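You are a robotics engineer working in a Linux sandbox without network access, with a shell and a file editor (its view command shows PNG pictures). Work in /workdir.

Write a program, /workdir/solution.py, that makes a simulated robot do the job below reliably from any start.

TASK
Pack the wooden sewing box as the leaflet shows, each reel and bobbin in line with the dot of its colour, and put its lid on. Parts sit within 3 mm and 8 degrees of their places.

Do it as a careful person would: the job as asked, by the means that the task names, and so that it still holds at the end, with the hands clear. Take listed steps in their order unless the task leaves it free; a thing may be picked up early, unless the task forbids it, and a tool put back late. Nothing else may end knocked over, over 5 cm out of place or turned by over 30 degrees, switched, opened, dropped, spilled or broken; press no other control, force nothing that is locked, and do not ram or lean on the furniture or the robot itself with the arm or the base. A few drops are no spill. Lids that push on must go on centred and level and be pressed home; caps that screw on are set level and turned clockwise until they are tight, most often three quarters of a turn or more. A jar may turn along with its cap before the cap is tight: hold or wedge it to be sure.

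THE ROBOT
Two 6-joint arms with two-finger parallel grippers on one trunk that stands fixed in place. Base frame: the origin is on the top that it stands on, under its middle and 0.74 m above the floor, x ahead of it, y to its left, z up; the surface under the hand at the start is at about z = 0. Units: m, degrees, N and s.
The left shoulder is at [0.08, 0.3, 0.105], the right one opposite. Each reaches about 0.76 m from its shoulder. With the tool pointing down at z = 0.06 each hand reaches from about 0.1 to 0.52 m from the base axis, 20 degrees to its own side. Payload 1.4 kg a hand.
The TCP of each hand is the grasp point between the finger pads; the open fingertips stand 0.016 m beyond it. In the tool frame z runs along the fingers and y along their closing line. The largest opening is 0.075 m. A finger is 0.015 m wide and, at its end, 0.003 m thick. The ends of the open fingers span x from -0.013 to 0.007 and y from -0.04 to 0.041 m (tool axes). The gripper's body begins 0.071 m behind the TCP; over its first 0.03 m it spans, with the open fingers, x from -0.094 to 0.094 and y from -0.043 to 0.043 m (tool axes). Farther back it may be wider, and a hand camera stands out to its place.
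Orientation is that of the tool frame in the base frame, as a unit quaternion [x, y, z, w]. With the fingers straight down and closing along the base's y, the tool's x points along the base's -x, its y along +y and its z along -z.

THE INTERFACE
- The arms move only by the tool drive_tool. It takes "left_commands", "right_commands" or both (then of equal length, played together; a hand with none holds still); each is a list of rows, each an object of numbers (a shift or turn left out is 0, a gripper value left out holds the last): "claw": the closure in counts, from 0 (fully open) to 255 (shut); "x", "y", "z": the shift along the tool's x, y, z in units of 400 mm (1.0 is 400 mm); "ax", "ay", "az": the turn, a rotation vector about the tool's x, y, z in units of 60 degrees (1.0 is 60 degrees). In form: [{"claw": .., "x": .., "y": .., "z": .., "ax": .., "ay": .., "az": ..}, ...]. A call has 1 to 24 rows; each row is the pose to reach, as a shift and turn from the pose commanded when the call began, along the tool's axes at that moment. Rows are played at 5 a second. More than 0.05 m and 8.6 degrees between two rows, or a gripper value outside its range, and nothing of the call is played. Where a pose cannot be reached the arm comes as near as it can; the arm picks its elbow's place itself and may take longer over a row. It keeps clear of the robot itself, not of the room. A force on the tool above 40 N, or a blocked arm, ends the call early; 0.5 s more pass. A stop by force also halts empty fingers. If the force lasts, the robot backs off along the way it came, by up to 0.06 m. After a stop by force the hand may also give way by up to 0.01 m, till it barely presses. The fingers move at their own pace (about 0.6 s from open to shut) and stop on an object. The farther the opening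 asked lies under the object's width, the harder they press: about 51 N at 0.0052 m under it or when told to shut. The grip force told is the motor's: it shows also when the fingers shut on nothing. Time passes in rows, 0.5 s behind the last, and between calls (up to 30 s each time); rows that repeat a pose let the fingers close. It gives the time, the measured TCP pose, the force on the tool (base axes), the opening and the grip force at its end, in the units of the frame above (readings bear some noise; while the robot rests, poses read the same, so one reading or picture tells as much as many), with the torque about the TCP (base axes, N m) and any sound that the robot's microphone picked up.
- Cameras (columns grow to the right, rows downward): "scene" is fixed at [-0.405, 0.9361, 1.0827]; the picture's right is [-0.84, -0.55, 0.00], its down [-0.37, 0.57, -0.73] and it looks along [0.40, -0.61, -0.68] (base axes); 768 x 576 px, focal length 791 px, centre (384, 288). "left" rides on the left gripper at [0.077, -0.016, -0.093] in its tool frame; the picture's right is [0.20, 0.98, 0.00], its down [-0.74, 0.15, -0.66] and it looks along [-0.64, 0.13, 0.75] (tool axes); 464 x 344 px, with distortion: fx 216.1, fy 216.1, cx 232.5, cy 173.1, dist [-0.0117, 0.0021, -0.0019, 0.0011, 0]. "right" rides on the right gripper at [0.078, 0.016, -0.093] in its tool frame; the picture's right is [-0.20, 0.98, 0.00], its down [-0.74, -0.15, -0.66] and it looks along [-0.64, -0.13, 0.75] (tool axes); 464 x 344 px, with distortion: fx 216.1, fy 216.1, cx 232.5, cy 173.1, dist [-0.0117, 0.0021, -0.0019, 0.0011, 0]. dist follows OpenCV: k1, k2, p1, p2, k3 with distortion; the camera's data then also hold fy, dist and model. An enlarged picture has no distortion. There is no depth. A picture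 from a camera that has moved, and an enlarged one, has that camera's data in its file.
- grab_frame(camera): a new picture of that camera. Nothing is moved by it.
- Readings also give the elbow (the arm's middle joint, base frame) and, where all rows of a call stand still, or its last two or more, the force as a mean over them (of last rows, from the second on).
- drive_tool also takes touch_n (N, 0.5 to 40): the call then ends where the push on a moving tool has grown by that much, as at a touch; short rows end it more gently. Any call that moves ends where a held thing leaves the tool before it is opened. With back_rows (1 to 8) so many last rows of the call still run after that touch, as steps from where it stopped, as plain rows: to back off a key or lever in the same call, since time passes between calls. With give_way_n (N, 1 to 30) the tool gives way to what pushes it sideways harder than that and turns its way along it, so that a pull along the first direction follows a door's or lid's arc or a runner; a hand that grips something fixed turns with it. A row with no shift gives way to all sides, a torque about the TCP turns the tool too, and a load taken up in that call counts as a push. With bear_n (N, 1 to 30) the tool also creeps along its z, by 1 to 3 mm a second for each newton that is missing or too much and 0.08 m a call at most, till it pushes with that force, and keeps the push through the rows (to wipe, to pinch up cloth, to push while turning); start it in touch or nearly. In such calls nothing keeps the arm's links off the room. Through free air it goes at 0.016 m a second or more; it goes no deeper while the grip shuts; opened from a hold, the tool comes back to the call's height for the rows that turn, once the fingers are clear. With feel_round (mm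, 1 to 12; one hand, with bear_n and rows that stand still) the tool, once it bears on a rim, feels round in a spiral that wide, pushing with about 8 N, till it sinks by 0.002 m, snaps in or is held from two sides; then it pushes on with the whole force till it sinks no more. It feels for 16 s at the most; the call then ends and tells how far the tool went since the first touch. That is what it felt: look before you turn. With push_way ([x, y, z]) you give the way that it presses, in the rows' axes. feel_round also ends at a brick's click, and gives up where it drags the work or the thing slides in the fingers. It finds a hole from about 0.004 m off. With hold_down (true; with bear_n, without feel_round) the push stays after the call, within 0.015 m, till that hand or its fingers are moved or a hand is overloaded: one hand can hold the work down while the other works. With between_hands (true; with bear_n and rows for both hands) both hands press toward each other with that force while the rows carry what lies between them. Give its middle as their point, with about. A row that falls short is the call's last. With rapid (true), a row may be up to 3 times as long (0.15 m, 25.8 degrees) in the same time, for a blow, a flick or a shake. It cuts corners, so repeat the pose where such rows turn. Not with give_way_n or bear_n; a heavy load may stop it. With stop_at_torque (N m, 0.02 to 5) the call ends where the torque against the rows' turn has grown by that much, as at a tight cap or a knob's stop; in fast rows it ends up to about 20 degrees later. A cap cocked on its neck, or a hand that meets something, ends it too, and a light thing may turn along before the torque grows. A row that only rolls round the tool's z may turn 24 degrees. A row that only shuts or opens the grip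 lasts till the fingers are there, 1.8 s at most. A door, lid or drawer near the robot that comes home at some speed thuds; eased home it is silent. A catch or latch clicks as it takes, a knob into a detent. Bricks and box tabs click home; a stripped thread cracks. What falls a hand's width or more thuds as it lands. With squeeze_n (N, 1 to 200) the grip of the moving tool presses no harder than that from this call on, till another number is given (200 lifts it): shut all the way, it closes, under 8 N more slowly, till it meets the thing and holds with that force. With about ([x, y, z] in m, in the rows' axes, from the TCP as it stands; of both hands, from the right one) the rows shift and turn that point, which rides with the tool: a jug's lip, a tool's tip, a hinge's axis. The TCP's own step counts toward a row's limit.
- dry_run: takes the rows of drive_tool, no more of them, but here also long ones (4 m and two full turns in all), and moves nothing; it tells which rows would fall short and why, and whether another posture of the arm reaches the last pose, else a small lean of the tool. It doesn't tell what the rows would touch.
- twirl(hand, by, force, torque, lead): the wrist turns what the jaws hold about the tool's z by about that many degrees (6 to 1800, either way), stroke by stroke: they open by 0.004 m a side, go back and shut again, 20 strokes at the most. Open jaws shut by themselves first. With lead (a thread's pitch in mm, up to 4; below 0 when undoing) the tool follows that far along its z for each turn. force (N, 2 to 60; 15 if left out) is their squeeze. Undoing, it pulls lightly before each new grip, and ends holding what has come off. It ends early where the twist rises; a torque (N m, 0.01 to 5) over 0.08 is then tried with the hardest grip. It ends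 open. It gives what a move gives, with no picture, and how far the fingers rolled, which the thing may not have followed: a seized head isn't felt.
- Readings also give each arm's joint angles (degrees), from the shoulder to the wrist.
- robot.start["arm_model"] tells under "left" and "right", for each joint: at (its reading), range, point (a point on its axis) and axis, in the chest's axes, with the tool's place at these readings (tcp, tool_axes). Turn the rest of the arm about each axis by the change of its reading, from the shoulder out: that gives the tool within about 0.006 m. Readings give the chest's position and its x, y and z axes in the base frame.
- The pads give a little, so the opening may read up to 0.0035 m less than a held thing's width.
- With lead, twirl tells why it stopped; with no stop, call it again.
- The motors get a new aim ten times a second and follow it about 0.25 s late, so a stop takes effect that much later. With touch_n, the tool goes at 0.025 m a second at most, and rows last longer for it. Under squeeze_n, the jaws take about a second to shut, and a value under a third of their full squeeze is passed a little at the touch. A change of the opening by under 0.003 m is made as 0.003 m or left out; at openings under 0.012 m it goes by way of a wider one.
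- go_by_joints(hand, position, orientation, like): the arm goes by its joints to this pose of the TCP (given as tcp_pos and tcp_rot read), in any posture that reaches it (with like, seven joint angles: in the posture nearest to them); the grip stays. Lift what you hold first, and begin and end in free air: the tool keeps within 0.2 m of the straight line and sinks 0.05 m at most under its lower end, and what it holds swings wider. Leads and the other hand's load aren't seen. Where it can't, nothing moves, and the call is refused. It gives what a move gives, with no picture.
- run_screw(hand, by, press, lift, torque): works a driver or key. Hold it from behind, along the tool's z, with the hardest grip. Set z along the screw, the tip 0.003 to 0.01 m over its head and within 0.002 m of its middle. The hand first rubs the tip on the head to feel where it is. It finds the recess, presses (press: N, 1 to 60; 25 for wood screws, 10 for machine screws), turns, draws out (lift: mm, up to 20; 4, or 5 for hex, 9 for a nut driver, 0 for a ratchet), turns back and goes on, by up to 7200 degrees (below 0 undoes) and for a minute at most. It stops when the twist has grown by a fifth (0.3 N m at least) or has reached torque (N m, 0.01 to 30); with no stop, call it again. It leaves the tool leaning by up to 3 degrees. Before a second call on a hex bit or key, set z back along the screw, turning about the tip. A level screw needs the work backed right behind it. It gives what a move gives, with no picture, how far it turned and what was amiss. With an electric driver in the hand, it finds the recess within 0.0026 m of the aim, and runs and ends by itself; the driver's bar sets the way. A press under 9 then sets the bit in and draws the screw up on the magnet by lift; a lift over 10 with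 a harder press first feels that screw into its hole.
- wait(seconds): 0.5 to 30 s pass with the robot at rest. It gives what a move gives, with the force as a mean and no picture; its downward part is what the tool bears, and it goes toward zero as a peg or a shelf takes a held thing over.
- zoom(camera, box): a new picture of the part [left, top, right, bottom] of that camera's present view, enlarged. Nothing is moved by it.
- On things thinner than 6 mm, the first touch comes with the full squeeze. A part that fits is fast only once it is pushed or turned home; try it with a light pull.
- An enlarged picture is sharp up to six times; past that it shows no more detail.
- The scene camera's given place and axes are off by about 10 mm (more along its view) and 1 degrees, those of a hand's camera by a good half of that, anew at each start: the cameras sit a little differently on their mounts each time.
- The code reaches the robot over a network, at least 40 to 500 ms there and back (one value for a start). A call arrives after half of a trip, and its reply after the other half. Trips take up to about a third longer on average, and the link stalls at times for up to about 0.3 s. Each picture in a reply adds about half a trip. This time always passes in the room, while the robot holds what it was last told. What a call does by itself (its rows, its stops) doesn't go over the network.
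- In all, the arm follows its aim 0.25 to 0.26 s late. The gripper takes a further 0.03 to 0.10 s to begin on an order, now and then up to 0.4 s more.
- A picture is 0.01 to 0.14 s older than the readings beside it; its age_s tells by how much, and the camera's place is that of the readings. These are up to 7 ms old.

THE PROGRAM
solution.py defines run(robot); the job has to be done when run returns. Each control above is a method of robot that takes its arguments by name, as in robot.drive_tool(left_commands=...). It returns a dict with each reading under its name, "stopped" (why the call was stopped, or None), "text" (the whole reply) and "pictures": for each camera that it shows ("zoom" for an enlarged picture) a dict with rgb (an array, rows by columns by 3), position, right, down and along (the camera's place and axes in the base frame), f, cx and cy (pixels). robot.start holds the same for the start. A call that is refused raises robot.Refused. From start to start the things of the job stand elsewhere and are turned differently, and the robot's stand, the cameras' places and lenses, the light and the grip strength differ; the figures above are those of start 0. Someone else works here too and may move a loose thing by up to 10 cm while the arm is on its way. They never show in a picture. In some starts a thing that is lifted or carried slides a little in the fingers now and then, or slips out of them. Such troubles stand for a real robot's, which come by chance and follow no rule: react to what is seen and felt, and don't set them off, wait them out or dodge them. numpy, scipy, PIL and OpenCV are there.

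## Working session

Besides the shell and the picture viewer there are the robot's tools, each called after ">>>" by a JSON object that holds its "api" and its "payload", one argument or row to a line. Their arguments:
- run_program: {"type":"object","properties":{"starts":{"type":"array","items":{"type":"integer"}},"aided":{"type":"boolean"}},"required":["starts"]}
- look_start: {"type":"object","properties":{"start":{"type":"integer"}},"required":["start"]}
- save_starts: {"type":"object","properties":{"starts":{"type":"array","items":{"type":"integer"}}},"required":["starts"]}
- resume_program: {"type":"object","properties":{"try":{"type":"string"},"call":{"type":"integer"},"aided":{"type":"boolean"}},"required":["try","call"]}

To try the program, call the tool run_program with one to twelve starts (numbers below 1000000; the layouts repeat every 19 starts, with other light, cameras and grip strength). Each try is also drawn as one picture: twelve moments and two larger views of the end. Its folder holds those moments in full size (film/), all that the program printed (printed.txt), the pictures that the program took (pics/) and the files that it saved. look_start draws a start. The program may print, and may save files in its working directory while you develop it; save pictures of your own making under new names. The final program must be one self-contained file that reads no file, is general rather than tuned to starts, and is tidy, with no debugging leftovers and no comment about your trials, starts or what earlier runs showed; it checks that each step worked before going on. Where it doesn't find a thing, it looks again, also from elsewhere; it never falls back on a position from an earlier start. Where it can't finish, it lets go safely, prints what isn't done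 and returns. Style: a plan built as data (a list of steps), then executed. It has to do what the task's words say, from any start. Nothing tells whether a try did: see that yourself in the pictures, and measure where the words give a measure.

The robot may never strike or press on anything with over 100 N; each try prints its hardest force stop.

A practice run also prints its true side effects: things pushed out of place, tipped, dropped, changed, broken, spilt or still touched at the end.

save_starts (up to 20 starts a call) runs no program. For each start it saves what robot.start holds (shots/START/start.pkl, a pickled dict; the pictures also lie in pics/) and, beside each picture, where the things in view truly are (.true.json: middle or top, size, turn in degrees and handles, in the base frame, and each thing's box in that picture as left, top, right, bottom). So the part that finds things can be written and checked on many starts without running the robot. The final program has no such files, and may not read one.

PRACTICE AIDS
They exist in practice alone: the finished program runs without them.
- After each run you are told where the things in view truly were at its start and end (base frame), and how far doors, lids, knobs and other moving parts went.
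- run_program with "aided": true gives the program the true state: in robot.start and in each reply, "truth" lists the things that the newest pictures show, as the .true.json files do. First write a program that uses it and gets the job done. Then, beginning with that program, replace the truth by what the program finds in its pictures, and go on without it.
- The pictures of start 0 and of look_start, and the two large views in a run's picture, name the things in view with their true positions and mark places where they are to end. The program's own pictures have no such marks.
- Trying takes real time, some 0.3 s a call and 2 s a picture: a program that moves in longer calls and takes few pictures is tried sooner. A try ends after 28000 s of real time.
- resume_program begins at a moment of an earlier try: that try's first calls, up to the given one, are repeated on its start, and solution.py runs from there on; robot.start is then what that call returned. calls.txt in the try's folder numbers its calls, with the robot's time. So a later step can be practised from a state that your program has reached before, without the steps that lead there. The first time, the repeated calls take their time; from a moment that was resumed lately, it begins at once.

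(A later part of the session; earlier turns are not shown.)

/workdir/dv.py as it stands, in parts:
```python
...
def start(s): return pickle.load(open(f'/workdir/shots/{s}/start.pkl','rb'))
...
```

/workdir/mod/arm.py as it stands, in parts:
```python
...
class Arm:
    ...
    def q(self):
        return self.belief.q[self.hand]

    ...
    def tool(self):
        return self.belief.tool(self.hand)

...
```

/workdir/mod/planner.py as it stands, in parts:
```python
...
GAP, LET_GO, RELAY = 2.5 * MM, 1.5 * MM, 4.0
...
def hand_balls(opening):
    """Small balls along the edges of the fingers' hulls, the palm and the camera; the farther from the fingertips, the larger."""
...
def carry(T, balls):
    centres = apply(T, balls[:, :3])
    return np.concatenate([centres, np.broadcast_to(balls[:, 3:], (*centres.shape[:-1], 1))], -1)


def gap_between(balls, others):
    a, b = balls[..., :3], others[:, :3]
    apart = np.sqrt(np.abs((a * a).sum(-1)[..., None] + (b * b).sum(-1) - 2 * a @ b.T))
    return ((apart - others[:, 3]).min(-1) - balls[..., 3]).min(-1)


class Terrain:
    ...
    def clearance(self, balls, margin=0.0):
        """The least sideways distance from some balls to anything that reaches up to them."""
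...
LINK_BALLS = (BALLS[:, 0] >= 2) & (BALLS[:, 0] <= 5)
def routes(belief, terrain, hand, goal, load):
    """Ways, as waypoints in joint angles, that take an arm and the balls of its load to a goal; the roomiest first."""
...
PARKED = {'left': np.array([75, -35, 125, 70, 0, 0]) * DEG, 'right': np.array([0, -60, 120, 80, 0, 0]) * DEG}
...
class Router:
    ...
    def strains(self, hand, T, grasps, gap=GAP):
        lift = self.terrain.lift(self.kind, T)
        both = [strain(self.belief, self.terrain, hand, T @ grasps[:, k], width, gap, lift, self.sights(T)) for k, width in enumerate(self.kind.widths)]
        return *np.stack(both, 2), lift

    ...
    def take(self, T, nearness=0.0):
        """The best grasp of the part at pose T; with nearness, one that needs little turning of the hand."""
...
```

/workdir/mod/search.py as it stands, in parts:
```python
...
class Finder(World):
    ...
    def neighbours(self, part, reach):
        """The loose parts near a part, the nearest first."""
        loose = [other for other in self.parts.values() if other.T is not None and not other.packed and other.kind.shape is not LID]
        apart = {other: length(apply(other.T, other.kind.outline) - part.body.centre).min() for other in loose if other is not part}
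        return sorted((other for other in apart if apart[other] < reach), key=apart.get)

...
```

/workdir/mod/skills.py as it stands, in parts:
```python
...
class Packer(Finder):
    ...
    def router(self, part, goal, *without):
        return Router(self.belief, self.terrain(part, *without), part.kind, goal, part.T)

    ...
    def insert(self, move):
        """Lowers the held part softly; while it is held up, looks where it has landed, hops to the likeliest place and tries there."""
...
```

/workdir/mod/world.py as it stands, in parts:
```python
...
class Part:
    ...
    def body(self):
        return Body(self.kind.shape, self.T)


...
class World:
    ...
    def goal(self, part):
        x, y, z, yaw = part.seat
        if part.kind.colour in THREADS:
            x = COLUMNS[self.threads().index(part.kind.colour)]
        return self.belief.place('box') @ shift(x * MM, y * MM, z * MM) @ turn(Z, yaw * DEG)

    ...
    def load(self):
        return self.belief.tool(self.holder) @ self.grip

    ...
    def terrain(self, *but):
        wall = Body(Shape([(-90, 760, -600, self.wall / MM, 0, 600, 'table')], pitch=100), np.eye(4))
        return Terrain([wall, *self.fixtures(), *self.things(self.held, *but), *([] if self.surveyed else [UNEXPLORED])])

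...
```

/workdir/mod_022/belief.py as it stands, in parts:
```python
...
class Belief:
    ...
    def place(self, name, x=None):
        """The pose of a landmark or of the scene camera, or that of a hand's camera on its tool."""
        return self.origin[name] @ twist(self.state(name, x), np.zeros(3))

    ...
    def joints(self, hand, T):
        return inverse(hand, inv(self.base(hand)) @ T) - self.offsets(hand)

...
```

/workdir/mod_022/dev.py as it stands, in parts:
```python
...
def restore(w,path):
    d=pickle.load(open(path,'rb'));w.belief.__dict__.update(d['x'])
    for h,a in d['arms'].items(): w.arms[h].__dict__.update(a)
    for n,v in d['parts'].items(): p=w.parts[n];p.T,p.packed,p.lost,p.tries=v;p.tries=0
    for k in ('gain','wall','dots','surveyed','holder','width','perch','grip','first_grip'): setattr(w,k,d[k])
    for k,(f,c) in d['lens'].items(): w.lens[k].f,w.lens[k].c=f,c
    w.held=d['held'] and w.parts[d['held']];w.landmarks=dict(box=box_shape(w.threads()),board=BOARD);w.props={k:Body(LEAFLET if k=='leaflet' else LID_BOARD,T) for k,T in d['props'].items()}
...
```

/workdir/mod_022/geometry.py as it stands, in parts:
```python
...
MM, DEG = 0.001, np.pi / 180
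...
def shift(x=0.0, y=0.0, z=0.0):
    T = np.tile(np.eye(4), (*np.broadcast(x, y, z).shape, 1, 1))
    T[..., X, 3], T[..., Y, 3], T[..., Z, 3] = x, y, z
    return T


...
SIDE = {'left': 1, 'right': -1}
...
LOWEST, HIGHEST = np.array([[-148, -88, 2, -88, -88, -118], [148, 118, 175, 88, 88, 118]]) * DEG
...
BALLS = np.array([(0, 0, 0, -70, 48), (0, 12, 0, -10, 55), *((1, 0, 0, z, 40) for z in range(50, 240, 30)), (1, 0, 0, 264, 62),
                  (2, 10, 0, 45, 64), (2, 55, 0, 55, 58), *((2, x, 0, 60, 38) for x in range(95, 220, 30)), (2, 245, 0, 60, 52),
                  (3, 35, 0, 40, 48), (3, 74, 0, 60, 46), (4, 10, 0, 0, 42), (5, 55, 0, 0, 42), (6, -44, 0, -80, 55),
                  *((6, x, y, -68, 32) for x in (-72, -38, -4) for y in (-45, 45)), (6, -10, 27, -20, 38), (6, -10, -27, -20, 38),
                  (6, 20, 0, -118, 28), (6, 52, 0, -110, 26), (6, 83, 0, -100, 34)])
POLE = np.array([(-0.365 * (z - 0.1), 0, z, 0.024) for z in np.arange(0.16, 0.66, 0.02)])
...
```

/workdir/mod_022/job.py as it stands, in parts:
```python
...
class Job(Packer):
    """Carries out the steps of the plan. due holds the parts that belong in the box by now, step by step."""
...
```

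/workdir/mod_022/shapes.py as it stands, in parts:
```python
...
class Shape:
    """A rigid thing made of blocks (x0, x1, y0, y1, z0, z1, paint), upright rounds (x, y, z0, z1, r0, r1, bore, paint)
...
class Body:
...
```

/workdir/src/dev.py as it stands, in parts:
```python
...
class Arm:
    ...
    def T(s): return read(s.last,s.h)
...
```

```bash
cd /workdir; sed -n '/^thimble 124/,/^thimble 306/p' runs/024_start8/dev.txt | cut -c1-170 | head -120
```

```text
thimble 124 192 360
TROUBLE no grip fits the thimble 124
  landmark box 0.88
  landmark board 0.92
thimble 129 202 380
  hunt thimble [494.6  78.2   9.6] 0.64 0
  found thimble [495.2  76.6   8.6] [-1. -0. -0.]
TROUBLE no grip fits the thimble 134
  landmark box 0.88
  landmark board 0.91
thimble 138 216 407
  hunt thimble [494.7  76.4   9.5] 0.64 0
  found thimble [495.1  78.    8.2] [-1.  0. -0.]
TROUBLE no grip fits the thimble 145
  landmark box 0.90
  landmark board 0.91
thimble 149 233 436
  hunt thimble [494.8  77.    9.3] 0.64 0
  found thimble [495.1  76.4   8.6] [-1. -0. -0.]
TROUBLE no grip fits the thimble 156
  landmark box 0.90
  landmark board 0.92
thimble 160 250 468
  hunt thimble [494.8  76.7   9.1] 0.63 0
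  found thimble [495.2  76.9   8.2] [-1.  0. -0.]
TROUBLE no grip fits the thimble 167
  landmark box 0.89
  landmark board 0.92
thimble 171 267 499
  hunt thimble [494.8  76.8   9.2] 0.66 0
  found thimble [495.2  76.6   8.2] [-1. -0. -0.]
TROUBLE no grip fits the thimble 178
  landmark box 0.89
  landmark board 0.92
thimble 182 283 528
  hunt thimble [494.7  76.8   9.3] 0.63 0
  found thimble [495.2  76.8   8.3] [-1.  0.  0.]
TROUBLE no grip fits the thimble 189
  landmark box 0.89
  landmark board 0.92
thimble 193 300 559
  hunt thimble [494.6  76.9   9.7] 0.65 0
  found thimble [494.8  76.8   9.3] [-1. -0.  0.]
    0.86/0.96 0.86/0.96 seen 1.00 study [ 0.1  0.7 -0.1] tilt 89.9 TRUE [ 0.7  0.8 -1.1] t90
  take left cost 23.1 room 3.6 above -0.0
  down [ 0.3 -0.8  0.4] [-0.1 -0.4  0.1 -0.1  0.1 -0.1]
  grip 15.9 18.0 [0.9 0.8 0.3]
    0.87/0.80 0.87/0.83 seen 0.87 load [-0.1 -0.3 -0.6] [ 0.   0.5 -1. ] TRUE [ 0.7  1.3 -1.7] t90
  put cost 17.8 room 45.3 False [135.5  90.5   9.1]
    0.79/0.81 0.79/0.81 seen 0.88 load [-0.1  0.1  0.2] [-0.   0.1 -0.1] TRUE [ 0.  -1.6 -1.1] t90
  stop 3.766095746296886
thimble 226 355 661
  DRY left hand would fall short: row 21, 22 (row 21: the arm would meet the robot's body; short by 0.016 m and 0.0 degrees; no clear posture reaches the last pose from h
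  DRY left hand would fall short: row 21, 22 (row 21: the arm would meet the robot's body; short by 0.016 m and 0.0 degrees; no clear posture reaches the last pose from h
  DRY left hand would fall short: row 21, 22 (row 21: the arm would meet the robot's body; short by 0.016 m and 0.0 degrees; no clear posture reaches the last pose from h
  DRY left hand would fall short: row 21, 22 (row 21: the arm would meet the robot's body; short by 0.015 m and 0.0 degrees; no clear posture reaches the last pose from h
  no way
  DRY left hand would fall short: row 22 (row 22: the arm would meet the robot's body; short by 0.005 m and 0.0 degrees; no clear posture reaches the last pose from here;
  DRY left hand would fall short: row 22 (row 22: the arm would meet the robot's body; short by 0.005 m and 0.0 degrees; no clear posture reaches the last pose from here;
  DRY left hand would fall short: row 22 (row 22: the arm would meet the robot's body; short by 0.005 m and 0.0 degrees; no clear posture reaches the last pose from here;
  DRY left hand would fall short: row 22 (row 22: the arm would meet the robot's body; short by 0.005 m and 0.0 degrees; no clear posture reaches the last pose from here;
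  no way
    0.78/0.94 0.83/0.95 seen 1.00 study [-1.5 -2.1  0.1] tilt 89.9 TRUE [ 1.1 -2.8 -1.2] t90
  take left cost 18.4 room 39.3 above 0.1
  down [ 0.3 -0.8 -0.3] [-0.  -0.2 -0.  -0.   0.  -0. ]
  grip 16.7 18.0 [1.8 1.  1.3]
    0.79/0.75 0.79/0.76 seen 0.88 load [ 0.6 -0.3 -0.2] [-0.   0.  -1.3] TRUE [ 0.7 -2.8 -1.1] t91
  put cost 18.2 room 13.8 False [179.    0.    9.1]
    0.64/0.80 0.64/0.80 seen 0.88 load [ 0.  0. -0.] [ 0.  -0.  -0.1] TRUE [ 2.2 -0.6 -2.3] t90
  stop 4.059420206892983
thimble 260 397 742
    0.81/0.86 0.82/0.78 seen 1.00 study [ 1.5  1.2 -2.2] tilt 90.0 TRUE [ 2.2 -2.3  1.1] t90
  take right cost 10.5 room 3.2 above -2.2
  down [-1.  -0.5  2.4] [-0.  -0.1 -0.4  0.3 -0.1  0. ]
  grip 16.5 18.0 [ 0.4 -0.3  0.1]
    0.85/0.80 0.87/0.78 seen 0.98 load [ 3.2 -0.1 -0.5] [-0.1 -0.3  0.2] TRUE [ 4.6 -1.3 -1.9] t90
  put cost 8.2 room 17.7 False [190.   0.   0.]
    0.86/0.54 0.86/0.55 seen 0.99 load [ 0.   0.1 -0.1] [-0.1 -0.1  0.2] TRUE [ 1.5 -5.9 -2.2] t13
  stop 4.618522711233853
thimble 286 448 834
  blocker tape measure
    0.96/0.86 0.96/0.85 seen 1.00 study [-0.9 -0.2  0.8] tilt 0.2 TRUE [ 2.2 -2.  -0.8] t0
  take right cost 0.5 room 22.8 above 0.8
  down [-1.   0.7  0.3] [-0.2 -0.2 -0.3  0.3  0.1  0.1]
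  grip 45.1 48.0 [ 0.3 -0.5  1.2]
    0.80/0.79 0.80/0.78 seen 0.99 load [-1.  -0.1 -0.6] [-0.1  0.1 -0. ] TRUE [ 2.4 -2.9 -2.1] t0
  put cost 0.2 room 29.0 False [130. 100.   0.]
    0.67/0.90 0.67/0.90 seen 0.99 load [ 0. -0. -0.] [ 0.  -0.2  0. ] TRUE [ 0.5 -3.9 -2.3] t0
  stop 4.772937938479997
thimble 306 485 902
```

```bash
cd /workdir; ls runs/024_start8 | head -30; ls runs/024_start8/pics | wc -l; ls runs/024_start8/pics | head -60 | tr '\n' ' '; cat mod/dev.py; grep -n "LEAFLET" mod/shapes.py; cat mod/belief.py
```

```text
calls.txt
d0048_study_chalk.pkl
d0054_load_chalk.pkl
d0061_load_chalk.pkl
d0064_load_chalk.pkl
d0070_load_chalk.pkl
d0075_load_chalk.pkl
d0080_load_chalk.pkl
d0092_seat_chalk.pkl
d0099_study_pincushion.pkl
d0106_load_pincushion.pkl
d0111_load_pincushion.pkl
d0114_load_pincushion.pkl
d0124_seat_pincushion.pkl
d0208_study_thimble.pkl
d0215_load_thimble.pkl
d0221_load_thimble.pkl
d0245_study_thimble.pkl
d0251_load_thimble.pkl
d0255_load_thimble.pkl
d0268_study_thimble.pkl
d0277_load_thimble.pkl
d0281_load_thimble.pkl
d0291_study_tape_measure.pkl
d0297_load_tape_measure.pkl
d0301_load_tape_measure.pkl
d0314_study_thimble.pkl
d0320_load_thimble.pkl
d0327_load_thimble.pkl
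d0330_load_thimble.pkl
204
000_left.json 000_left.png 000_right.json 000_right.png 000_scene.json 000_scene.png 008_zoom.json 008_zoom.png 009_zoom.json 009_zoom.png 010_scene.json 010_scene.png 011_zoom.json 011_zoom.png 012_zoom.json 012_zoom.png 013_zoom.json 013_zoom.png 017_zoom.json 017_zoom.png 021_left.json 021_left.png 024_left.json 024_left.png 028_zoom.json 028_zoom.png 031_zoom.json 031_zoom.png 037_left.json 037_left.png 043_right.json 043_right.png 047_right.json 047_right.png 057_left.json 057_left.png 058_zoom.json 058_zoom.png 065_zoom.json 065_zoom.png 073_left.json 073_left.png 074_zoom.json 074_zoom.png 076_left.json 076_left.png 077_zoom.json 077_zoom.png 083_left.json 083_left.png 084_zoom.json 084_zoom.png 089_left.json 089_left.png 090_zoom.json 090_zoom.png 095_left.json 095_left.png 096_zoom.json 096_zoom.png from shapes import *
import time,pickle,copy,os
np.set_printoptions(precision=1,suppress=True,linewidth=200)
T0=time.time();RESUME=None
def clock(): return round(time.time()-T0)
def dev(*a,**k):
    with open('dev.txt','a') as f: print(*a,file=f,**k)
def keep(w,name):
    d=dict(x=w.belief.__dict__,arms={h:{k:v for k,v in a.__dict__.items() if k not in('robot','belief')} for h,a in w.arms.items()},
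           parts={n:(p.T,p.packed,p.lost,p.tries) for n,p in w.parts.items()},held=w.held and w.held.name,props={k:b.T for k,b in w.props.items()},
           lens={k:(v.f,v.c) for k,v in w.lens.items()},
           **{k:getattr(w,k) for k in ('gain','wall','dots','surveyed','holder','width','perch','grip','first_grip')})
    pickle.dump(d,open(f'{name}.pkl','wb'))
def restore(w,path):
    d=pickle.load(open(path,'rb'));w.belief.__dict__.update(d['x'])
    for h,a in d['arms'].items(): w.arms[h].__dict__.update(a)
    for n,v in d['parts'].items(): p=w.parts[n];p.T,p.packed,p.lost,p.tries=v;p.tries=0
    for k in ('gain','wall','dots','surveyed','holder','width','perch','grip','first_grip'): setattr(w,k,d[k])
    for k,(f,c) in d['lens'].items(): w.lens[k].f,w.lens[k].c=f,c
    w.held=d['held'] and w.parts[d['held']];w.landmarks=dict(box=box_shape(w.threads()),board=BOARD);w.props={k:Body(LEAFLET if k=='leaflet' else LID_BOARD,T) for k,T in d['props'].items()}
def resume(job,left):
    if RESUME:
        run,n=RESUME
        if 'scene' in job.robot.start['pictures']: pass
        restore(job,f'/workdir/runs/{run}/state{n}.pkl');job.robot.n=n
        return left[3:]
    return [s for s in left if not s.parts or not ONLY or any(k in p for k in ONLY for p in s.parts)]
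ONLY=()
class Counted:
    """numbers the calls like calls.txt"""
    def __init__(s,r,n=0):
        s.r,s.n,s.start,s.Refused,s.t,s.truth=r,n,r.start,r.Refused,0,None
        if RESUME: s.start=pickle.load(open(f'/workdir/runs/{RESUME[0]}/start.pkl','rb'))
        pickle.dump(dict(s.start),open('start.pkl','wb'))
    def __getattr__(s,k):
        def f(**a):
            s.n+=1;o=getattr(s.r,k)(**a);s.t=o.get('time',s.t)
            if k in('drive_tool','wait'):
                with open('log.pkl','ab') as fl: pickle.dump((s.n,a,{x:y for x,y in o.items() if x not in('pictures','truth')}),fl)
            if k in('zoom','grab_frame'):
                s.truth=o.get('truth')
                for t in s.truth or ():
                    if 'sewing box' in t['name'] and 'lid' not in t['name']: s.box=t
            return o
        return f
def true_off(w,view,part,T):
    """true minus believed centre, relative to the box"""
    b=w.robot.__dict__.get('box');ts=[t for t in view.truth or () if part.name.split()[-1] in t['name']]
    if not b or not ts: return ''
    B=w.belief.place('box');Bt=shift(*b['centre'][:2])@turn(Z,np.arctan2(B[1,0],B[0,0]) if abs((np.arctan2(B[1,0],B[0,0])/DEG-b['yaw']+90)%180-90)<1.2 else b['yaw']*DEG)
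    c=apply(Bt@inv(B)@T,part.kind.shape.centre);t=min(ts,key=lambda t:length(c-t['centre']))
    return f"TRUE {(t['centre']-c)/MM} t{t['tilt']}"
def dump(w,view,part,T,tag):
    v={k:x for k,x in view.__dict__.items() if k not in('hsv','maps')};v['rgb']=cv2.imencode('.png',np.clip(np.round(view.rgb),0,255).astype(np.uint8))[1];v['hidden']=cv2.imencode('.png',view.hidden)[1]
    w.things();st=dict(parts={n:p.T for n,p in w.parts.items() if p.T is not None},box=w.belief.place('box'),board=w.belief.place('board'),leaflet=w.props['leaflet'].T,threads=w.threads())
    pickle.dump((v,part.name,T,st),open(f'd{w.robot.n:04d}_{tag}_{part.name.replace(" ","_")}.pkl','wb'))
186:LEAFLET = Shape([*((x, x + 27, -210, 210, -2, 0, 'paper') for x in range(0, 297, 27)), (14, 81, -186, -86, 0, 0.2, 'ink')], pitch=4)
from vision import *

# ---------------------------------------------------------------- where the cameras and hands truly are


def read_pose(reply, hand):
    return pose(Rotation.from_quat(reply[hand + '_tcp_rot']), reply[hand + '_tcp_pos'])


class Belief:
    """A Kalman filter over what the readings leave open: the cameras' mounts, the arms' bases, their joints' zeros and
    play, and the places of the box and the board, which serve as landmarks. Joint angles are always those of the motors."""

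    PLAY, MEMORY = 0.25 * DEG, 25 * DEG

    def __init__(self, start):
        priors = {'scene': spread(13, 1.1), 'box': spread(0, 0), 'board': spread(0, 0)}
        self.origin, self.q, self.shunned = {'scene': camera_pose(start['pictures']['scene'])}, {}, {hand: [] for hand in SIDE}
        for hand in SIDE:
            self.origin[hand] = inv(read_pose(start, hand)) @ camera_pose(start['pictures'][hand])
            self.q[hand] = inverse(hand, read_pose(start, hand))
            priors |= {hand: spread((5, 5, 8), 0.6), (hand, 'base'): spread(3, 0.15), (hand, 'zeros'): np.eye(6) * (1.7 * DEG) ** 2,
                       (hand, 'play'): np.eye(6) * self.PLAY ** 2}
        self.slot = {name: slice(6 * i, 6 * i + 6) for i, name in enumerate(priors)}
        self.x, self.P = np.zeros(6 * len(priors)), block_diag(*priors.values())

    def state(self, name, x=None):
        return (self.x if x is None else x)[..., self.slot[name]]

    def place(self, name, x=None):
        """The pose of a landmark or of the scene camera, or that of a hand's camera on its tool."""
        return self.origin[name] @ twist(self.state(name, x), np.zeros(3))

    def base(self, hand, x=None):
        return twist(self.state((hand, 'base'), x), SHOULDER[hand])

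    def offsets(self, hand, x=None):
        return self.state((hand, 'zeros'), x) + self.state((hand, 'play'), x)

    def tool(self, hand, q=None, x=None):
        return self.base(hand, x) @ forward(hand, (self.q[hand] if q is None else q) + self.offsets(hand, x))

    def joints(self, hand, T):
        return inverse(hand, inv(self.base(hand)) @ T) - self.offsets(hand)

    def balls(self, hand, q=None):
        return arm_balls(hand, (self.q[hand] if q is None else q) + self.offsets(hand))

    def camera(self, name, x=None):
        return self.tool(name, x=x) @ self.place(name, x) if name in SIDE else self.place(name, x)

    def loosen(self, name, cov, keep=1.0):
        s = self.slot[name]
        self.x[s] *= keep
        self.P[s] *= keep
        self.P[:, s] *= keep
        self.P[s, s] += cov

    def moved(self, hand, q, shaken=0.0):
        way = length(q - self.q[hand])
        keep = np.exp(-way / self.MEMORY - 0.12 * (way > 0.05 * DEG) - shaken)
        self.loosen((hand, 'play'), np.eye(6) * (1 - keep ** 2) * self.PLAY ** 2, keep)
        self.q[hand] = q

    def put(self, name, T, cov):
        self.origin[name] = T
        self.loosen(name, cov, 0.0)

    def doubt(self, view, place, pivot):
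        """How a thing at place(x) would seem to move in a view for a change of the state, and the covariance of that."""
        tried = self.x + 1e-5 * np.eye(len(self.x))
        H = untwist(self.camera(view.name) @ inv(self.camera(view.name, tried)) @ place(tried) @ inv(place(self.x)), pivot).T / 1e-5
        return H, H @ self.P @ H.T

    def learn(self, view, place, bodies, others, least=0.45, noise=spread(0.15, 0.06)):
        """Fits bodies that ride on place(x) in a view and, if enough of their edges show, takes that in."""
        view.T, pivot = self.camera(view.name), np.mean([body.centre for body in bodies], 0)
        H, S = self.doubt(view, place, pivot)
        S = S + noise
        fit = Fit(view, bodies, others, pivot, S)
        if fit.score >= least and fit.count >= 40:
            K = self.P @ H.T @ inv(np.eye(6) + fit.info @ S)
            self.x = self.x + K @ fit.pull
            self.P -= K @ fit.info @ H @ self.P
            self.P = (self.P + self.P.T) / 2
            view.T = self.camera(view.name)
        return fit
```

```bash
cd /workdir; cat dv.py; cat dd.py; sed -n 150,227p mod/shapes.py
```

```text
import sys,pickle,json,time,glob; sys.path.insert(0,'/workdir/mod')
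from vision import *
from PIL import Image
np.set_printoptions(precision=3,suppress=True,linewidth=170)
def mont(ims,name,cols=2,scale=1.0):
    ims=[np.clip(np.asarray(i),0,255).astype(np.uint8) for i in ims]
    if scale!=1: ims=[cv2.resize(i,None,fx=scale,fy=scale,interpolation=cv2.INTER_AREA if scale<1 else cv2.INTER_CUBIC) for i in ims]
    h=max(i.shape[0] for i in ims);w=max(i.shape[1] for i in ims)
    W=np.zeros((h*((len(ims)+cols-1)//cols),w*cols,3),np.uint8)
    for k,i in enumerate(ims):
        if i.ndim==2: i=np.dstack([i]*3)
        W[(k//cols)*h:(k//cols)*h+i.shape[0],(k%cols)*w:(k%cols)*w+i.shape[1]]=i[...,:3]
    Image.fromarray(W).save('/workdir/v/'+name+'.png')
def overlay(view,bodies,others=(),k=1,col=(0,255,0),im=None):
    if im is None: im=cv2.resize(np.clip(view.rgb,0,255).astype(np.uint8),None,fx=k,fy=k,interpolation=cv2.INTER_CUBIC)
    for b in bodies:
        e=Edges(view,[b],[o for o in [*bodies,*others] if o is not b])
        for u in view.project(e.P): cv2.circle(im,tuple(np.round(((u+.5)*k-.5)*16).astype(int).tolist()),8,col,-1,cv2.LINE_AA,4)
    return im
def load(path):
    d=json.load(open(path+'.json'));d['rgb']=np.array(Image.open(path+'.png').convert('RGB'));return d
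def truth(s):
    th=json.load(open(f'/workdir/shots/{s%19}/pics/000_scene.true.json'))['things']
    b=th[0];c=[t for t in th if 'chalk' in t['name']][0]['centre']
    return shift(*b['centre'][:2])@turn(Z,b['yaw']*DEG),shift(c[0]-.01,c[1]-.093),th
def start(s): return pickle.load(open(f'/workdir/shots/{s}/start.pkl','rb'))
def read(r,h): return pose(Rotation.from_quat(r[h+'_tcp_rot']),r[h+'_tcp_pos'])
def xyw(T): return np.r_[T[:2,3]*1000,np.degrees(np.arctan2(T[1,0],T[0,0]))].round(1)
def offline(s,run=None):
    from search import Finder as World
    class R: start=globals()['start'](s%19)
    p=sorted(glob.glob(f'/workdir/runs/{run or "*"}_start{s}/survey.pkl'))[-1]
    views,belief,gain=pickle.load(open(p,'rb'))
    w=World(R());w.belief=belief;w.gain=gain;w.landmarks=dict(box=box_shape(),board=BOARD)
    for a in w.arms.values(): a.belief=belief
    for v in views.values(): v.rgb=v.rgb.astype(np.float32)
    return w,views
def true_parts(s):
    out={};n=dict(reel=0,bobbin=0)
    th=truth(s)[2]
    order=[t for t in th if 'reel' in t['name'] or 'bobbin' in t['name']]
    k=-1
    for t in order:
        if 'reel' in t['name']: k+=1
        out[THREADS[min(k,4)]+(' reel' if 'reel' in t['name'] else ' bobbin')]=t
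    for t in th:
        for a,b in (('tape','tape measure'),('cushion','pincushion'),('tube','needle tube'),('chalk','chalk'),('thimble','thimble'),('divider','divider'),('lid','lid')):
            if a in t['name']: out[b]=t
    return out
def show(run,pats,name='a',cols=2,scale=1.0):
    fs=[f for p in pats for f in sorted(glob.glob(f'/workdir/runs/{run}/{p}'))]
    print([f.split('/')[-1] for f in fs]);mont([np.array(Image.open(f).convert('RGB')) for f in fs],name,cols,scale)
from dv import *
from world import make_parts
PARTS={p.name:p for p in make_parts()}
def rd(path):
    v,name,T,st=pickle.load(open(path,'rb'))
        d=v;v=View.__new__(View);v.__dict__.update(d);v.maps={};v.rgb=cv2.imdecode(d['rgb'],-1);v.hidden=cv2.imdecode(d['hidden'],-1)
    v.rgb=v.rgb.astype(np.float32)
    others=[TABLE,STAND,POSTS,Body(LEAFLET,st['leaflet']),Body(box_shape(st['threads']),st['box']),Body(BOARD,st['board'])]+[Body(PARTS[n].kind.shape,t) for n,t in st['parts'].items() if n!=name]
    if v.name in SIDE: others+=[Body(PALM,v.tool),*fingers(v.tool,v.opening)]
    return v,PARTS[name],T,others,st
def pics(pats,name='a',cols=4,k=1,ov=True):
    fs=[f for p in pats for f in sorted(glob.glob('/workdir/runs/'+p))];ims=[]
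    for f in fs:
        v,p,T,o,st=rd(f)
        im=overlay(v,[Body(p.kind.shape,T)] if ov else [],o,k)
        cv2.putText(im,f.split('runs/')[1].replace('start','s')[:-4],(2,12),0,0.4,(255,0,255),1);ims.append(im)
    mont(ims,name,cols)
def frame(x, y, z0, z1, inner, outer, paint):
    """Four walls round a rectangle; inner and outer are half sizes."""
    return [block for s in (-1, 1) for block in (
        (x - outer[0], x + outer[0], y + s * inner[1], y + s * outer[1], z0, z1, paint),
        (x + s * inner[0], x + s * outer[0], y - inner[1], y + inner[1], z0, z1, paint))]


def lathe(*rounds):
    return Shape(rounds=[(0, 0, *r) for r in rounds], pitch=1.2)


QUARTERS = list(itertools.product((-1, 1), repeat=2))
FLOOR, SHELF, RIM = 8.6, 32.1, 68
COLUMNS, DOT_ROW = [-108 + 37 * i for i in range(5)], -41


@functools.cache
def box_shape(dots=()):
    blocks = [*frame(0, 0, 0, RIM, (130.2, 87.1), (138, 95), 'wall'), (-130.2, 130.2, -87.1, 87.1, 1, FLOOR, 'felt'),
              (-130.2, 56, -87.1, -36.2, FLOOR, SHELF, 'beech'), *frame(100, -62, FLOOR, 22, (20.7, 4.7), (23.9, 7.9), 'beech'),
              *((64 + 3.25 * s, 64 + 6.7 * s, 82.3 * t, 87.1 * t, FLOOR, 54.7, 'wall') for s, t in QUARTERS)]
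    rounds = [(-34, -2, FLOOR, 14.25, 27.7, 27.7, 24.6, 'beech'), (100, 52, FLOOR, 16.2, 23.7, 23.7, 20.55, 'beech'),
              (100, -26, FLOOR, 24.2, 11.6, 11.6, 8.45, 'beech'), (100, 6, FLOOR, 26.6, 8.5, 8.5, 0, 'beech'),
              (100, 6, 26.6, 35.5, 5.7, 5.7, 0, 'beech'), (100, 6, 35.5, 38.6, 5.7, 2.8, 0, 'beech')]
    for x in COLUMNS:
        rounds += [(x, 50, FLOOR, 33, 3.3, 3.3, 0, 'beech'), (x, 50, 33, 34.7, 3.3, 1.9, 0, 'beech'),
                   (x, -56, SHELF, 40.3, 2.55, 2.55, 0, 'beech'), (x, -56, 40.3, 41.3, 2.55, 1.3, 0, 'beech')]
    return Shape(blocks, rounds + [(x, DOT_ROW, SHELF, SHELF + 0.2, 4.4, 4.4, 0, dot) for x, dot in zip(COLUMNS, dots)])


TRAY = [(-139.9, 139.9, -119.8, 119.8, 0, 6, 'board'), *((135.4 * s, 139.9 * s, -119.8, 119.8, 6, 9.6, 'board') for s in (-1, 1))]
LID_BOARD = Shape(TRAY)
BOARD = Shape([*TRAY, *frame(9.9, 93.1, 6, 19.7, (4.7, 20.8), (8, 23.9), 'beech'),
               *((122 + 3.2 * s, 122 + 9 * s, 54.2 * t, 65.8 * t, 6, 19.5, 'beech') for s, t in QUARTERS)],
              [(9.9, 31.1, 6, 18, 11.9, 11.9, 8.8, 'beech'),
               *((x, y, 6, 11.5, 2.1, 2.1, 0, 'beech') for x, y in ((-110, 31), (-110, -31), (-110, -93), (-50, 31), (-50, -93)))])
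LEAFLET = Shape([*((x, x + 27, -210, 210, -2, 0, 'paper') for x in range(0, 297, 27)), (14, 81, -186, -86, 0, 0.2, 'ink')], pitch=4)
TABLE = Body(Shape([(-55, 800, -900, 1200, -30, 0, 'table')], pitch=100), np.eye(4))
STAND = Body(Shape([(24.6, 94.8, 200.7 * s, 400 * s, 0, 2, 'plate') for s in (-1, 1)], [(0, 0, 0, 44, 50, 50, 0, 'foot')]), np.eye(4))
POSTS = Body(Shape(rounds=[(0, 0, 44, 68, 43, 43, 0, 'grip'), (0, 0, 68, 108, 34, 30, 0, 'grip'), (-10, 0, 108, 175, 26, 26, 0, 'grip'),
                           *((60, 300 * s, 2, 140, 42, 42, 0, 'grip') for s in (-1, 1))]), np.eye(4))

# A finger's sections along the tool's z: z, back, front, thickness (mm).
FINGER = np.array([(16, -5.2, 4.6, 1.1), (13.4, -8.5, 7.1, 2.1), (-6.7, -24.2, 7, 5.3), (-20, -31.6, 7.8, 8.8),
                   (-42, -45.1, 9, 17.3), (-53, -60, 10, 22.5), (-61, -88, 11, 27.5), (-72, -88, 11, 27.5)])
PALM = Shape([(-94, 8, -43, 43, -95, -70, 'grip')], pitch=20)


@functools.cache
def finger_shape(side, sections=len(FINGER)):
    rings = [[(back, 0, z), (front, 0, z), (front, side * thick, z), (back + 0.3 * thick, 0.7 * side * thick, z)]
             for z, back, front, thick in FINGER[:sections]]
    return Shape(wedges=[(a, b, 'grip') for a, b in zip(rings, rings[1:])], pitch=1.0)


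def fingers(tool, opening, sections=len(FINGER)):
    return [Body(finger_shape(side, sections), tool @ shift(y=side * opening / 2)) for side in (-1, 1)]


def reel_shape(thread):
    return lathe((0, 1, 14.4, 15, 3.9, 'beech'), (1, 3, 15, 15, 3.9, 'beech'), (3, 41, 14.25, 14.25, 3.9, thread), (41, 43, 15, 15, 3.9, 'beech'),
                 (43, 44, 15, 14.4, 3.9, 'beech'), (44, 44.1, 12.5, 12.5, 4.5, thread), (-0.1, 0, 12.5, 12.5, 4.5, thread))


def bobbin_shape(thread):
    return lathe((0, 0.8, 10.27, 10.27, 3.1, thread), (0.8, 10.8, 9.5, 9.5, 3.1, thread), (10.8, 11.6, 10.27, 10.27, 3.1, thread))


DOME = [(25.7 + 14.9 * np.sin(a), 19.5 * np.cos(a)) for a in np.linspace(-16.4, 88, 10) * DEG]
CUSHION = lathe((0, 21.5, 20.25, 20.25, 0, 'beech'), *((z0, z1, r0, r1, 0, 'green') for (z0, r0), (z1, r1) in zip(DOME, DOME[1:])))
TAPE = lathe((0, 2, 22, 24, 0, 'pink'), (2, 16, 24, 24, 0, 'pink'), (16, 18, 24, 22, 0, 'pink'), (18, 18.1, 7, 7, 0, 'white'))
TUBE = lathe((0, 1, 7, 7.9, 0, 'purple'), (1, 24, 7.9, 7.9, 0, 'purple'), (24, 28, 7.9, 7.9, 0, 'steel'), (28, 51, 7.9, 7.9, 0, 'purple'),
             (51, 52, 7.9, 7, 0, 'purple'))
THIMBLE = lathe((0, 2, 9.1, 9.1, 7.5, 'brass'), (2, 4, 9.1, 8.5, 7.3, 'brass'), (4, 18, 8.5, 7.6, 6.5, 'brass'), (18, 21.1, 7.6, 6, 0, 'brass'),
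                (21.1, 22, 6, 0.1, 0, 'gold'))
CHALK = Shape([(-19.6, 19.6, -3.9, 3.9, 0, 39.8, 'chalk')], pitch=1.0)
DIVIDER = Shape([(-86.4, 86.4, -2.4, 2.4, 0, 50, 'beech')], pitch=1.5)
LID = Shape([(-129, 129, -86, 86, 0, 6, 'beech'), (-138, 138, -95, 95, 6, 12, 'lid'), (-29.6, 29.6, -8.6, 8.6, 12, 36.1, 'beech')])
```

View /workdir/runs/024_start8/pics/037_left.png

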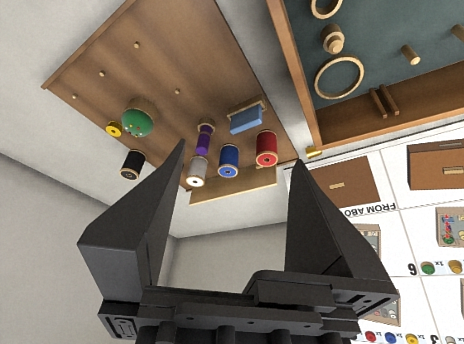

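```bash
cd /workdir; export OMP_NUM_THREADS=1; ls runs/024_start8/state*; cat > st.py <<'E'
import sys,pickle,time; sys.path.insert(0,'/workdir/mod')
from job import *
import dev as D
def state(run,n):
    class R: start=pickle.load(open(f'/workdir/runs/{run}/start.pkl','rb'))
    j=Job(R());D.restore(j,f'/workdir/runs/{run}/state{n}.pkl');return j
E
cat > t1.py <<'E'
from st import *
j=state('024_start8',124)
p=j.parts['thimble'];print(p.body.centre/MM,p.T[:3,:3]); print(j.props['leaflet'].T[:3,3]/MM, j.props['leaflet'].T[:3,:3],j.belief.place('box')[:3,3]/MM)
for o in j.neighbours(p,0.1): print(o.name,o.body.centre/MM)
r=j.router(p,j.goal(p));t=time.time();m=r.take(p.T);print(m.cost,time.time()-t)
for h in SIDE:
  for g in (GAP,LET_GO):
    c,room,l=r.strains(h,p.T,p.kind.grasps,g);print(h,g,np.isfinite(c).sum(),c.min(),room.max()/MM,l)
L=j.props.pop('leaflet')
r=j.router(p,j.goal(p));t=time.time();m=r.take(p.T);print('no leaflet',m.cost,m.hand,m.room/MM,m.tool[:3,2],time.time()-t)
for h in SIDE:
  for g in (GAP,LET_GO):
    c,room,l=r.strains(h,p.T,p.kind.grasps,g);print(h,g,np.isfinite(c).sum(),c.min(),room.max()/MM,l)
for st in (9,4.5):
  j.props['leaflet']=Body(Shape([(x,x+st,-210,210,-2,0,'paper') for x in np.arange(0,297,st)],pitch=40),L.T)
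  r=j.router(p,j.goal(p));t=time.time();m=r.take(p.T);print(st,m.cost,m.hand,m.room/MM,m.hand and m.tool[:3,2],time.time()-t)
E
python t1.py
```

```text
runs/024_start8/state124.pkl
runs/024_start8/state226.pkl
runs/024_start8/state260.pkl
runs/024_start8/state286.pkl
runs/024_start8/state306.pkl
runs/024_start8/state339.pkl
runs/024_start8/state344.pkl
runs/024_start8/state40.pkl
runs/024_start8/state92.pkl
[495.9  76.1   8.4] [[-0. -1. -0.]
 [ 0. -0.  1.]
 [-1.  0.  0.]]
[524.  227.5   2.2] [[ 0.5  0.  -0.8]
 [-0.   1.   0. ]
 [ 0.8 -0.   0.5]] [339.9 231.7   0. ]
divider [487.6 -68.7  29.7]
red reel [437.9  26.3  27.9]
inf 0.11251378059387207
left 0.0025 0 inf 0.0 0.03019507344240855
left 0.0015 0 inf 0.0 0.03019507344240855
right 0.0025 0 inf 0.0 0.03019507344240855
right 0.0015 0 inf 0.0 0.03019507344240855
no leaflet 6.968335743197365 left 11.499999910593031 [ 0.  -0.7 -0.7] 1.0690326690673828
left 0.0025 36 0.33055460589409846 22.800000208616257 0.03019507344240855
left 0.0015 36 0.33055460589409846 22.800000208616257 0.03019507344240855
right 0.0025 0 inf 0.0 0.03019507344240855
right 0.0015 0 inf 0.0 0.03019507344240855
9 18.78877860608544 left 9.29999985843897 [ 0.  -0.1 -1. ] 2.3145031929016113
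4.5 18.744758162191307 left 10.800000104308129 [ 0.  -0.1 -1. ] 1.823563814163208
```

```bash
cd /workdir; export OMP_NUM_THREADS=1; python --version; cat > t1.py <<'E'
from st import *
j=state('024_start8',286)
p=j.parts['thimble'];print(p.body.centre/MM,p.T[:3,:3]); print(j.belief.shunned)
for o in j.neighbours(p,0.1): print(o.name,o.body.centre/MM)
r=j.router(p,j.goal(p));t=time.time();m=r.take(p.T);print(m.cost,m.hand,m.room/MM,time.time()-t)
for h in SIDE:
  for g in (GAP,LET_GO):
    c,room,l=r.strains(h,p.T,p.kind.grasps,g);print(h,g,np.isfinite(c).sum(),c.min(),room.max()/MM,l)
print(r.onward['left'].T, j.goal(p)[:3,3])
print({h:j.belief.q[h]/DEG for h in SIDE})
try:
  above=shift(z=m.lift)@m.tool
  print(len(routes(j.belief,j.terrain(),'right',PARKED['right'],hand_balls(0.02))))
  print(len(routes(j.belief,j.terrain(),m.hand,j.belief.joints(m.hand,above),hand_balls(0.07))))
except Exception as e: print(e)
E
python t1.py; grep -n "^28[0-9]\|^ *28[0-9]" runs/024_start8/calls.txt | cut -c1-200
```

```text
Python 3.13.15
[190.   0.  11.] [[1. 0. 0.]
 [0. 1. 0.]
 [0. 0. 1.]]
{'left': [(array([-1.4, -0.7,  2.8,  0.3,  0.3, -0.3]), 20), (array([-1.4, -0.5,  2.7,  0.4,  0.2, -0.3]), 20)], 'right': []}
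tape measure [127.5   7.    9.1]
blue bobbin [199.3  48.6   5.5]
red bobbin [164.9 -75.2   5.7]
1.696408015871096 left 16.763999225139617 0.2534208297729492
left 0.0025 430 0.048112464777131304 26.29999985098839 0.026
left 0.0015 430 0.047752524288221514 27.300000014901162 0.026
right 0.0025 478 0.047108204479845775 26.29999985098839 0.026
right 0.0015 478 0.04686692930007428 27.300000014901162 0.026
[[inf inf inf inf inf inf inf inf inf inf inf inf inf inf inf inf 6.2 3.3 3.  3.  2.9 2.8 2.7 2.7 1.6 2.7 2.7 4.  4.2 4.5 4.9 6.7 inf inf inf inf inf inf inf inf inf inf inf inf inf inf inf]
 [inf inf inf inf inf inf inf inf inf inf inf inf inf inf inf inf 4.5 3.3 3.  2.9 2.9 2.8 2.7 2.7 1.6 2.6 1.7 3.  3.2 3.5 3.9 5.7 inf inf inf inf inf inf inf inf inf inf inf inf inf inf inf]
 [inf inf inf inf inf inf inf inf inf inf inf inf inf inf inf 6.3 1.9 1.6 1.5 1.4 1.3 1.2 1.2 1.1 1.1 1.1 2.7 3.  3.2 3.5 3.8 8.1 8.4 inf inf inf inf inf inf inf inf inf inf inf inf inf inf]] [0.3 0.1 0. ]
{'left': array([ 74.7, -35.6, 125.3,  70.1,  -0.1,  -0.1]), 'right': array([ 65.5, -16.3, 147.6,  -3.9,   8.1,  -7.6])}
0
0
280:280 440.5 s drive_tool
281:281 440.6 s zoom
282:282 442.8 s drive_tool
283:283 444.4 s drive_tool
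284:284 445.4 s drive_tool
285:285 446.4 s drive_tool
286:286 447.7 s drive_tool
287:287 454.1 s dry_run
288:288 457.7 s drive_tool
289:289 459.7 s drive_tool
```

```bash
cd /workdir; export OMP_NUM_THREADS=1; cat > t1.py <<'E'
from st import *
j=state('024_start8',286)
b=j.belief;terrain=j.terrain();hand='right';goal=PARKED[hand];load=hand_balls(0.02)[::2]
print(b.tool(hand)[:3], BALLS)
start=b.q[hand];raised=np.array([0, 5, 11, 19, 30, 45])[:, None] * DEG * (0, -1, 0, 0, 0, 0)
for r in raised:
  q=np.linspace(start,start+r,6)[1:]
  q=np.vstack([q,np.linspace(start+r,goal,36)[1:]])
  arm,tools=b.balls(hand,q),b.tool(hand,q)
  balls = np.concatenate([arm[..., LINK_BALLS, :], carry(tools, load)], -2)
  print(r[1]/DEG,'terrain',(terrain.clearance(balls,0.5*MM)/MM).astype(int)[:25]);print('   other',(gap_between(arm, np.vstack([b.balls('left'), POLE]))/MM).astype(int)[:25])
print(LOWEST/DEG)
E
python t1.py; sed -n 60,138p mod/geometry.py
```

```text
[[-0.2 -1.   0.2  0.2]
 [-0.6  0.3  0.7 -0. ]
 [-0.8 -0.  -0.7  0. ]] [[   0    0    0  -70   48]
 [   0   12    0  -10   55]
 [   1    0    0   50   40]
 [   1    0    0   80   40]
 [   1    0    0  110   40]
 [   1    0    0  140   40]
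 [   1    0    0  170   40]
 [   1    0    0  200   40]
 [   1    0    0  230   40]
 [   1    0    0  264   62]
 [   2   10    0   45   64]
 [   2   55    0   55   58]
 [   2   95    0   60   38]
 [   2  125    0   60   38]
 [   2  155    0   60   38]
 [   2  185    0   60   38]
 [   2  215    0   60   38]
 [   2  245    0   60   52]
 [   3   35    0   40   48]
 [   3   74    0   60   46]
 [   4   10    0    0   42]
 [   5   55    0    0   42]
 [   6  -44    0  -80   55]
 [   6  -72  -45  -68   32]
 [   6  -72   45  -68   32]
 [   6  -38  -45  -68   32]
 [   6  -38   45  -68   32]
 [   6   -4  -45  -68   32]
 [   6   -4   45  -68   32]
 [   6  -10   27  -20   38]
 [   6  -10  -27  -20   38]
 [   6   20    0 -118   28]
 [   6   52    0 -110   26]
 [   6   83    0 -100   34]]
-0.0 terrain [ 10  10  10  10  10   6   0  -4  -8 -13 -17 -22 -25 -28 -31 -34 -37 -39 -40 -40 -40 -40 -40 -40 -39]
   other [104 104 104 104 104 112 119 127 135 142 149 155 161 168 174 180 186 192 198 203 208 213 218 222 226]
-5.0 terrain [  6   1  -1  -6 -10 -15 -19 -23 -26 -31 -34 -37 -39 -41 -43 -44 -46 -48 -48 -48 -48 -46 -46 -44 -41]
   other [103 102 101 100  99 108 116 125 132 139 146 153 160 166 173 179 185 191 197 202 208 213 217 221 225]
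-11.0 terrain [  1  -8 -17 -26 -35 -40 -43 -44 -48 -50 -52 -54 -55 -57 -57 -58 -58 -58 -57 -57 -55 -54 -52 -49 -48]
   other [102 100  98  98  97 106 114 122 130 137 145 152 159 166 172 179 185 191 197 202 207 212 217 221 225]
-19.0 terrain [ -6 -22 -39 -54 -64 -64 -64 -64 -64 -64 -64 -64 -64 -64 -64 -64 -64 -64 -64 -64 -64 -62 -60 -57 -54]
   other [100  98  97  97  97 106 114 122 130 137 145 152 159 166 173 179 185 191 197 202 207 212 216 220 224]
-29.999999999999996 terrain [-15 -40 -64 -64 -64 -64 -64 -64 -64 -64 -64 -64 -64 -64 -64 -64 -64 -64 -64 -64 -64 -64 -64 -64 -61]
   other [ 99  97  97 100 106 114 121 128 136 143 150 156 163 169 175 181 187 192 198 203 207 212 216 220 224]
-45.0 terrain [-28 -64 -64 -64 -64 -64 -64 -64 -64 -64 -64 -64 -64 -64 -64 -64 -64 -64 -64 -64 -64 -64 -64 -64 -64]
   other [ 98  97 102 113 124 130 136 142 148 153 159 165 170 175 181 186 191 195 200 204 208 212 216 219 222]
[-148.  -88.    2.  -88.  -88. -118.]
def angle_between(a, b):
    return np.arccos(np.clip(dot(a, b), -1, 1))


def twist(d, pivot):
    """The motion that shifts by d[:3] and turns by the rotation vector d[3:] about pivot."""
    return pose(Rotation.from_rotvec(d[..., 3:]), d[..., :3] + pivot) @ shift(*np.negative(pivot))


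def untwist(T, pivot):
    return np.concatenate([apply(T, pivot) - pivot, Rotation.from_matrix(T[..., :3, :3]).as_rotvec()], -1)


def alike(A, B, apart, askew):
    d = untwist(A @ inv(B), B[:3, 3])
    return length(d[:3]) < apart and length(d[3:]) < askew


def spread(mm, degrees):
    """The covariance of a twist."""
    return np.diag(np.r_[np.broadcast_to(mm, 3) * MM, np.broadcast_to(degrees, 3) * DEG] ** 2)


# ---------------------------------------------------------------- the arms' build

SIDE = {'left': 1, 'right': -1}
SHOULDER = {hand: np.array([0.06, 0.3 * side, 0.105]) for hand, side in SIDE.items()}
LOWEST, HIGHEST = np.array([[-148, -88, 2, -88, -88, -118], [148, 118, 175, 88, 88, 118]]) * DEG
UPPER_ARM, FOREARM, FOREARM_RISE, WRIST = 0.264, 0.245, 0.06, 0.074
FLANGE = shift(0.1663, 0, -0.044) @ turn(Y, 90 * DEG)
LINKS = ((np.eye(4), Z), (shift(0.02), Y), (shift(z=UPPER_ARM) @ turn(Y, -90 * DEG), Y),
         (shift(FOREARM, 0, FOREARM_RISE), Y), (shift(WRIST), Z), (np.eye(4), X))
# Balls that enclose an arm: link, x, y, z, radius (mm). Link 6 is the tool.
BALLS = np.array([(0, 0, 0, -70, 48), (0, 12, 0, -10, 55), *((1, 0, 0, z, 40) for z in range(50, 240, 30)), (1, 0, 0, 264, 62),
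                  (2, 10, 0, 45, 64), (2, 55, 0, 55, 58), *((2, x, 0, 60, 38) for x in range(95, 220, 30)), (2, 245, 0, 60, 52),
                  (3, 35, 0, 40, 48), (3, 74, 0, 60, 46), (4, 10, 0, 0, 42), (5, 55, 0, 0, 42), (6, -44, 0, -80, 55),
                  *((6, x, y, -68, 32) for x in (-72, -38, -4) for y in (-45, 45)), (6, -10, 27, -20, 38), (6, -10, -27, -20, 38),
                  (6, 20, 0, -118, 28), (6, 52, 0, -110, 26), (6, 83, 0, -100, 34)])
POLE = np.array([(-0.365 * (z - 0.1), 0, z, 0.024) for z in np.arange(0.16, 0.66, 0.02)])
FOOT = np.array([(0, 0, z, 0.05) for z in np.arange(0, 0.045, 0.01)])


def link_poses(hand, q):
    poses, T = [], shift(*SHOULDER[hand])
    for i, (offset, axis) in enumerate(LINKS):
        T = T @ offset @ turn(axis, q[..., i])
        poses.append(T)
    return np.stack([*poses, T @ FLANGE], -3)


def forward(hand, q):
    return link_poses(hand, q)[..., -1, :, :]


def arm_balls(hand, q):
    T = link_poses(hand, q)[..., BALLS[:, 0], :3, :]
    centres = (T[..., :3] @ (BALLS[:, 1:4, None] * MM))[..., 0] + T[..., 3]
    return np.concatenate([centres, np.broadcast_to(BALLS[:, 4:] * MM, (*centres.shape[:-1], 1))], -1)


def inverse(hand, T):
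    """The joint angles for tool poses; out of reach, the elbow's angle lies beyond its range."""
    T = shift(*-SHOULDER[hand]) @ T @ inv(FLANGE)
    base = np.arctan2(T[..., Y, 3], T[..., X, 3])
    T = turn(Z, -base) @ T
    pitch = np.arctan2(-T[..., Z, X], T[..., X, X])
    out, up = T[..., X, 3] - 0.02 - WRIST * np.cos(pitch), T[..., Z, 3] + WRIST * np.sin(pitch)
    fore = np.hypot(FOREARM, FOREARM_RISE)
    cosine = (out ** 2 + up ** 2 - UPPER_ARM ** 2 - fore ** 2) / (2 * UPPER_ARM * fore)
    bend = np.arccos(np.clip(cosine, -1, 1))
    shoulder = np.arctan2(out, up) - np.arctan2(fore * np.sin(bend), UPPER_ARM + fore * np.cos(bend))
    elbow = bend + np.arctan2(FOREARM_RISE, FOREARM)
    return np.stack([base, shoulder, np.where(cosine < 1, elbow, -1.0), pitch - shoulder - elbow + np.pi / 2,
                     np.arcsin(np.clip(T[..., Y, X], -1, 1)), np.arctan2(-T[..., Y, Z], T[..., Y, Y])], -1)


def joint_room(q):
    """How far the joints are from their stops, and the elbow from being stretched."""
    return np.minimum(np.minimum(q - LOWEST, HIGHEST - q).min(-1), (q[..., 2] - 28 * DEG) / 2)
```

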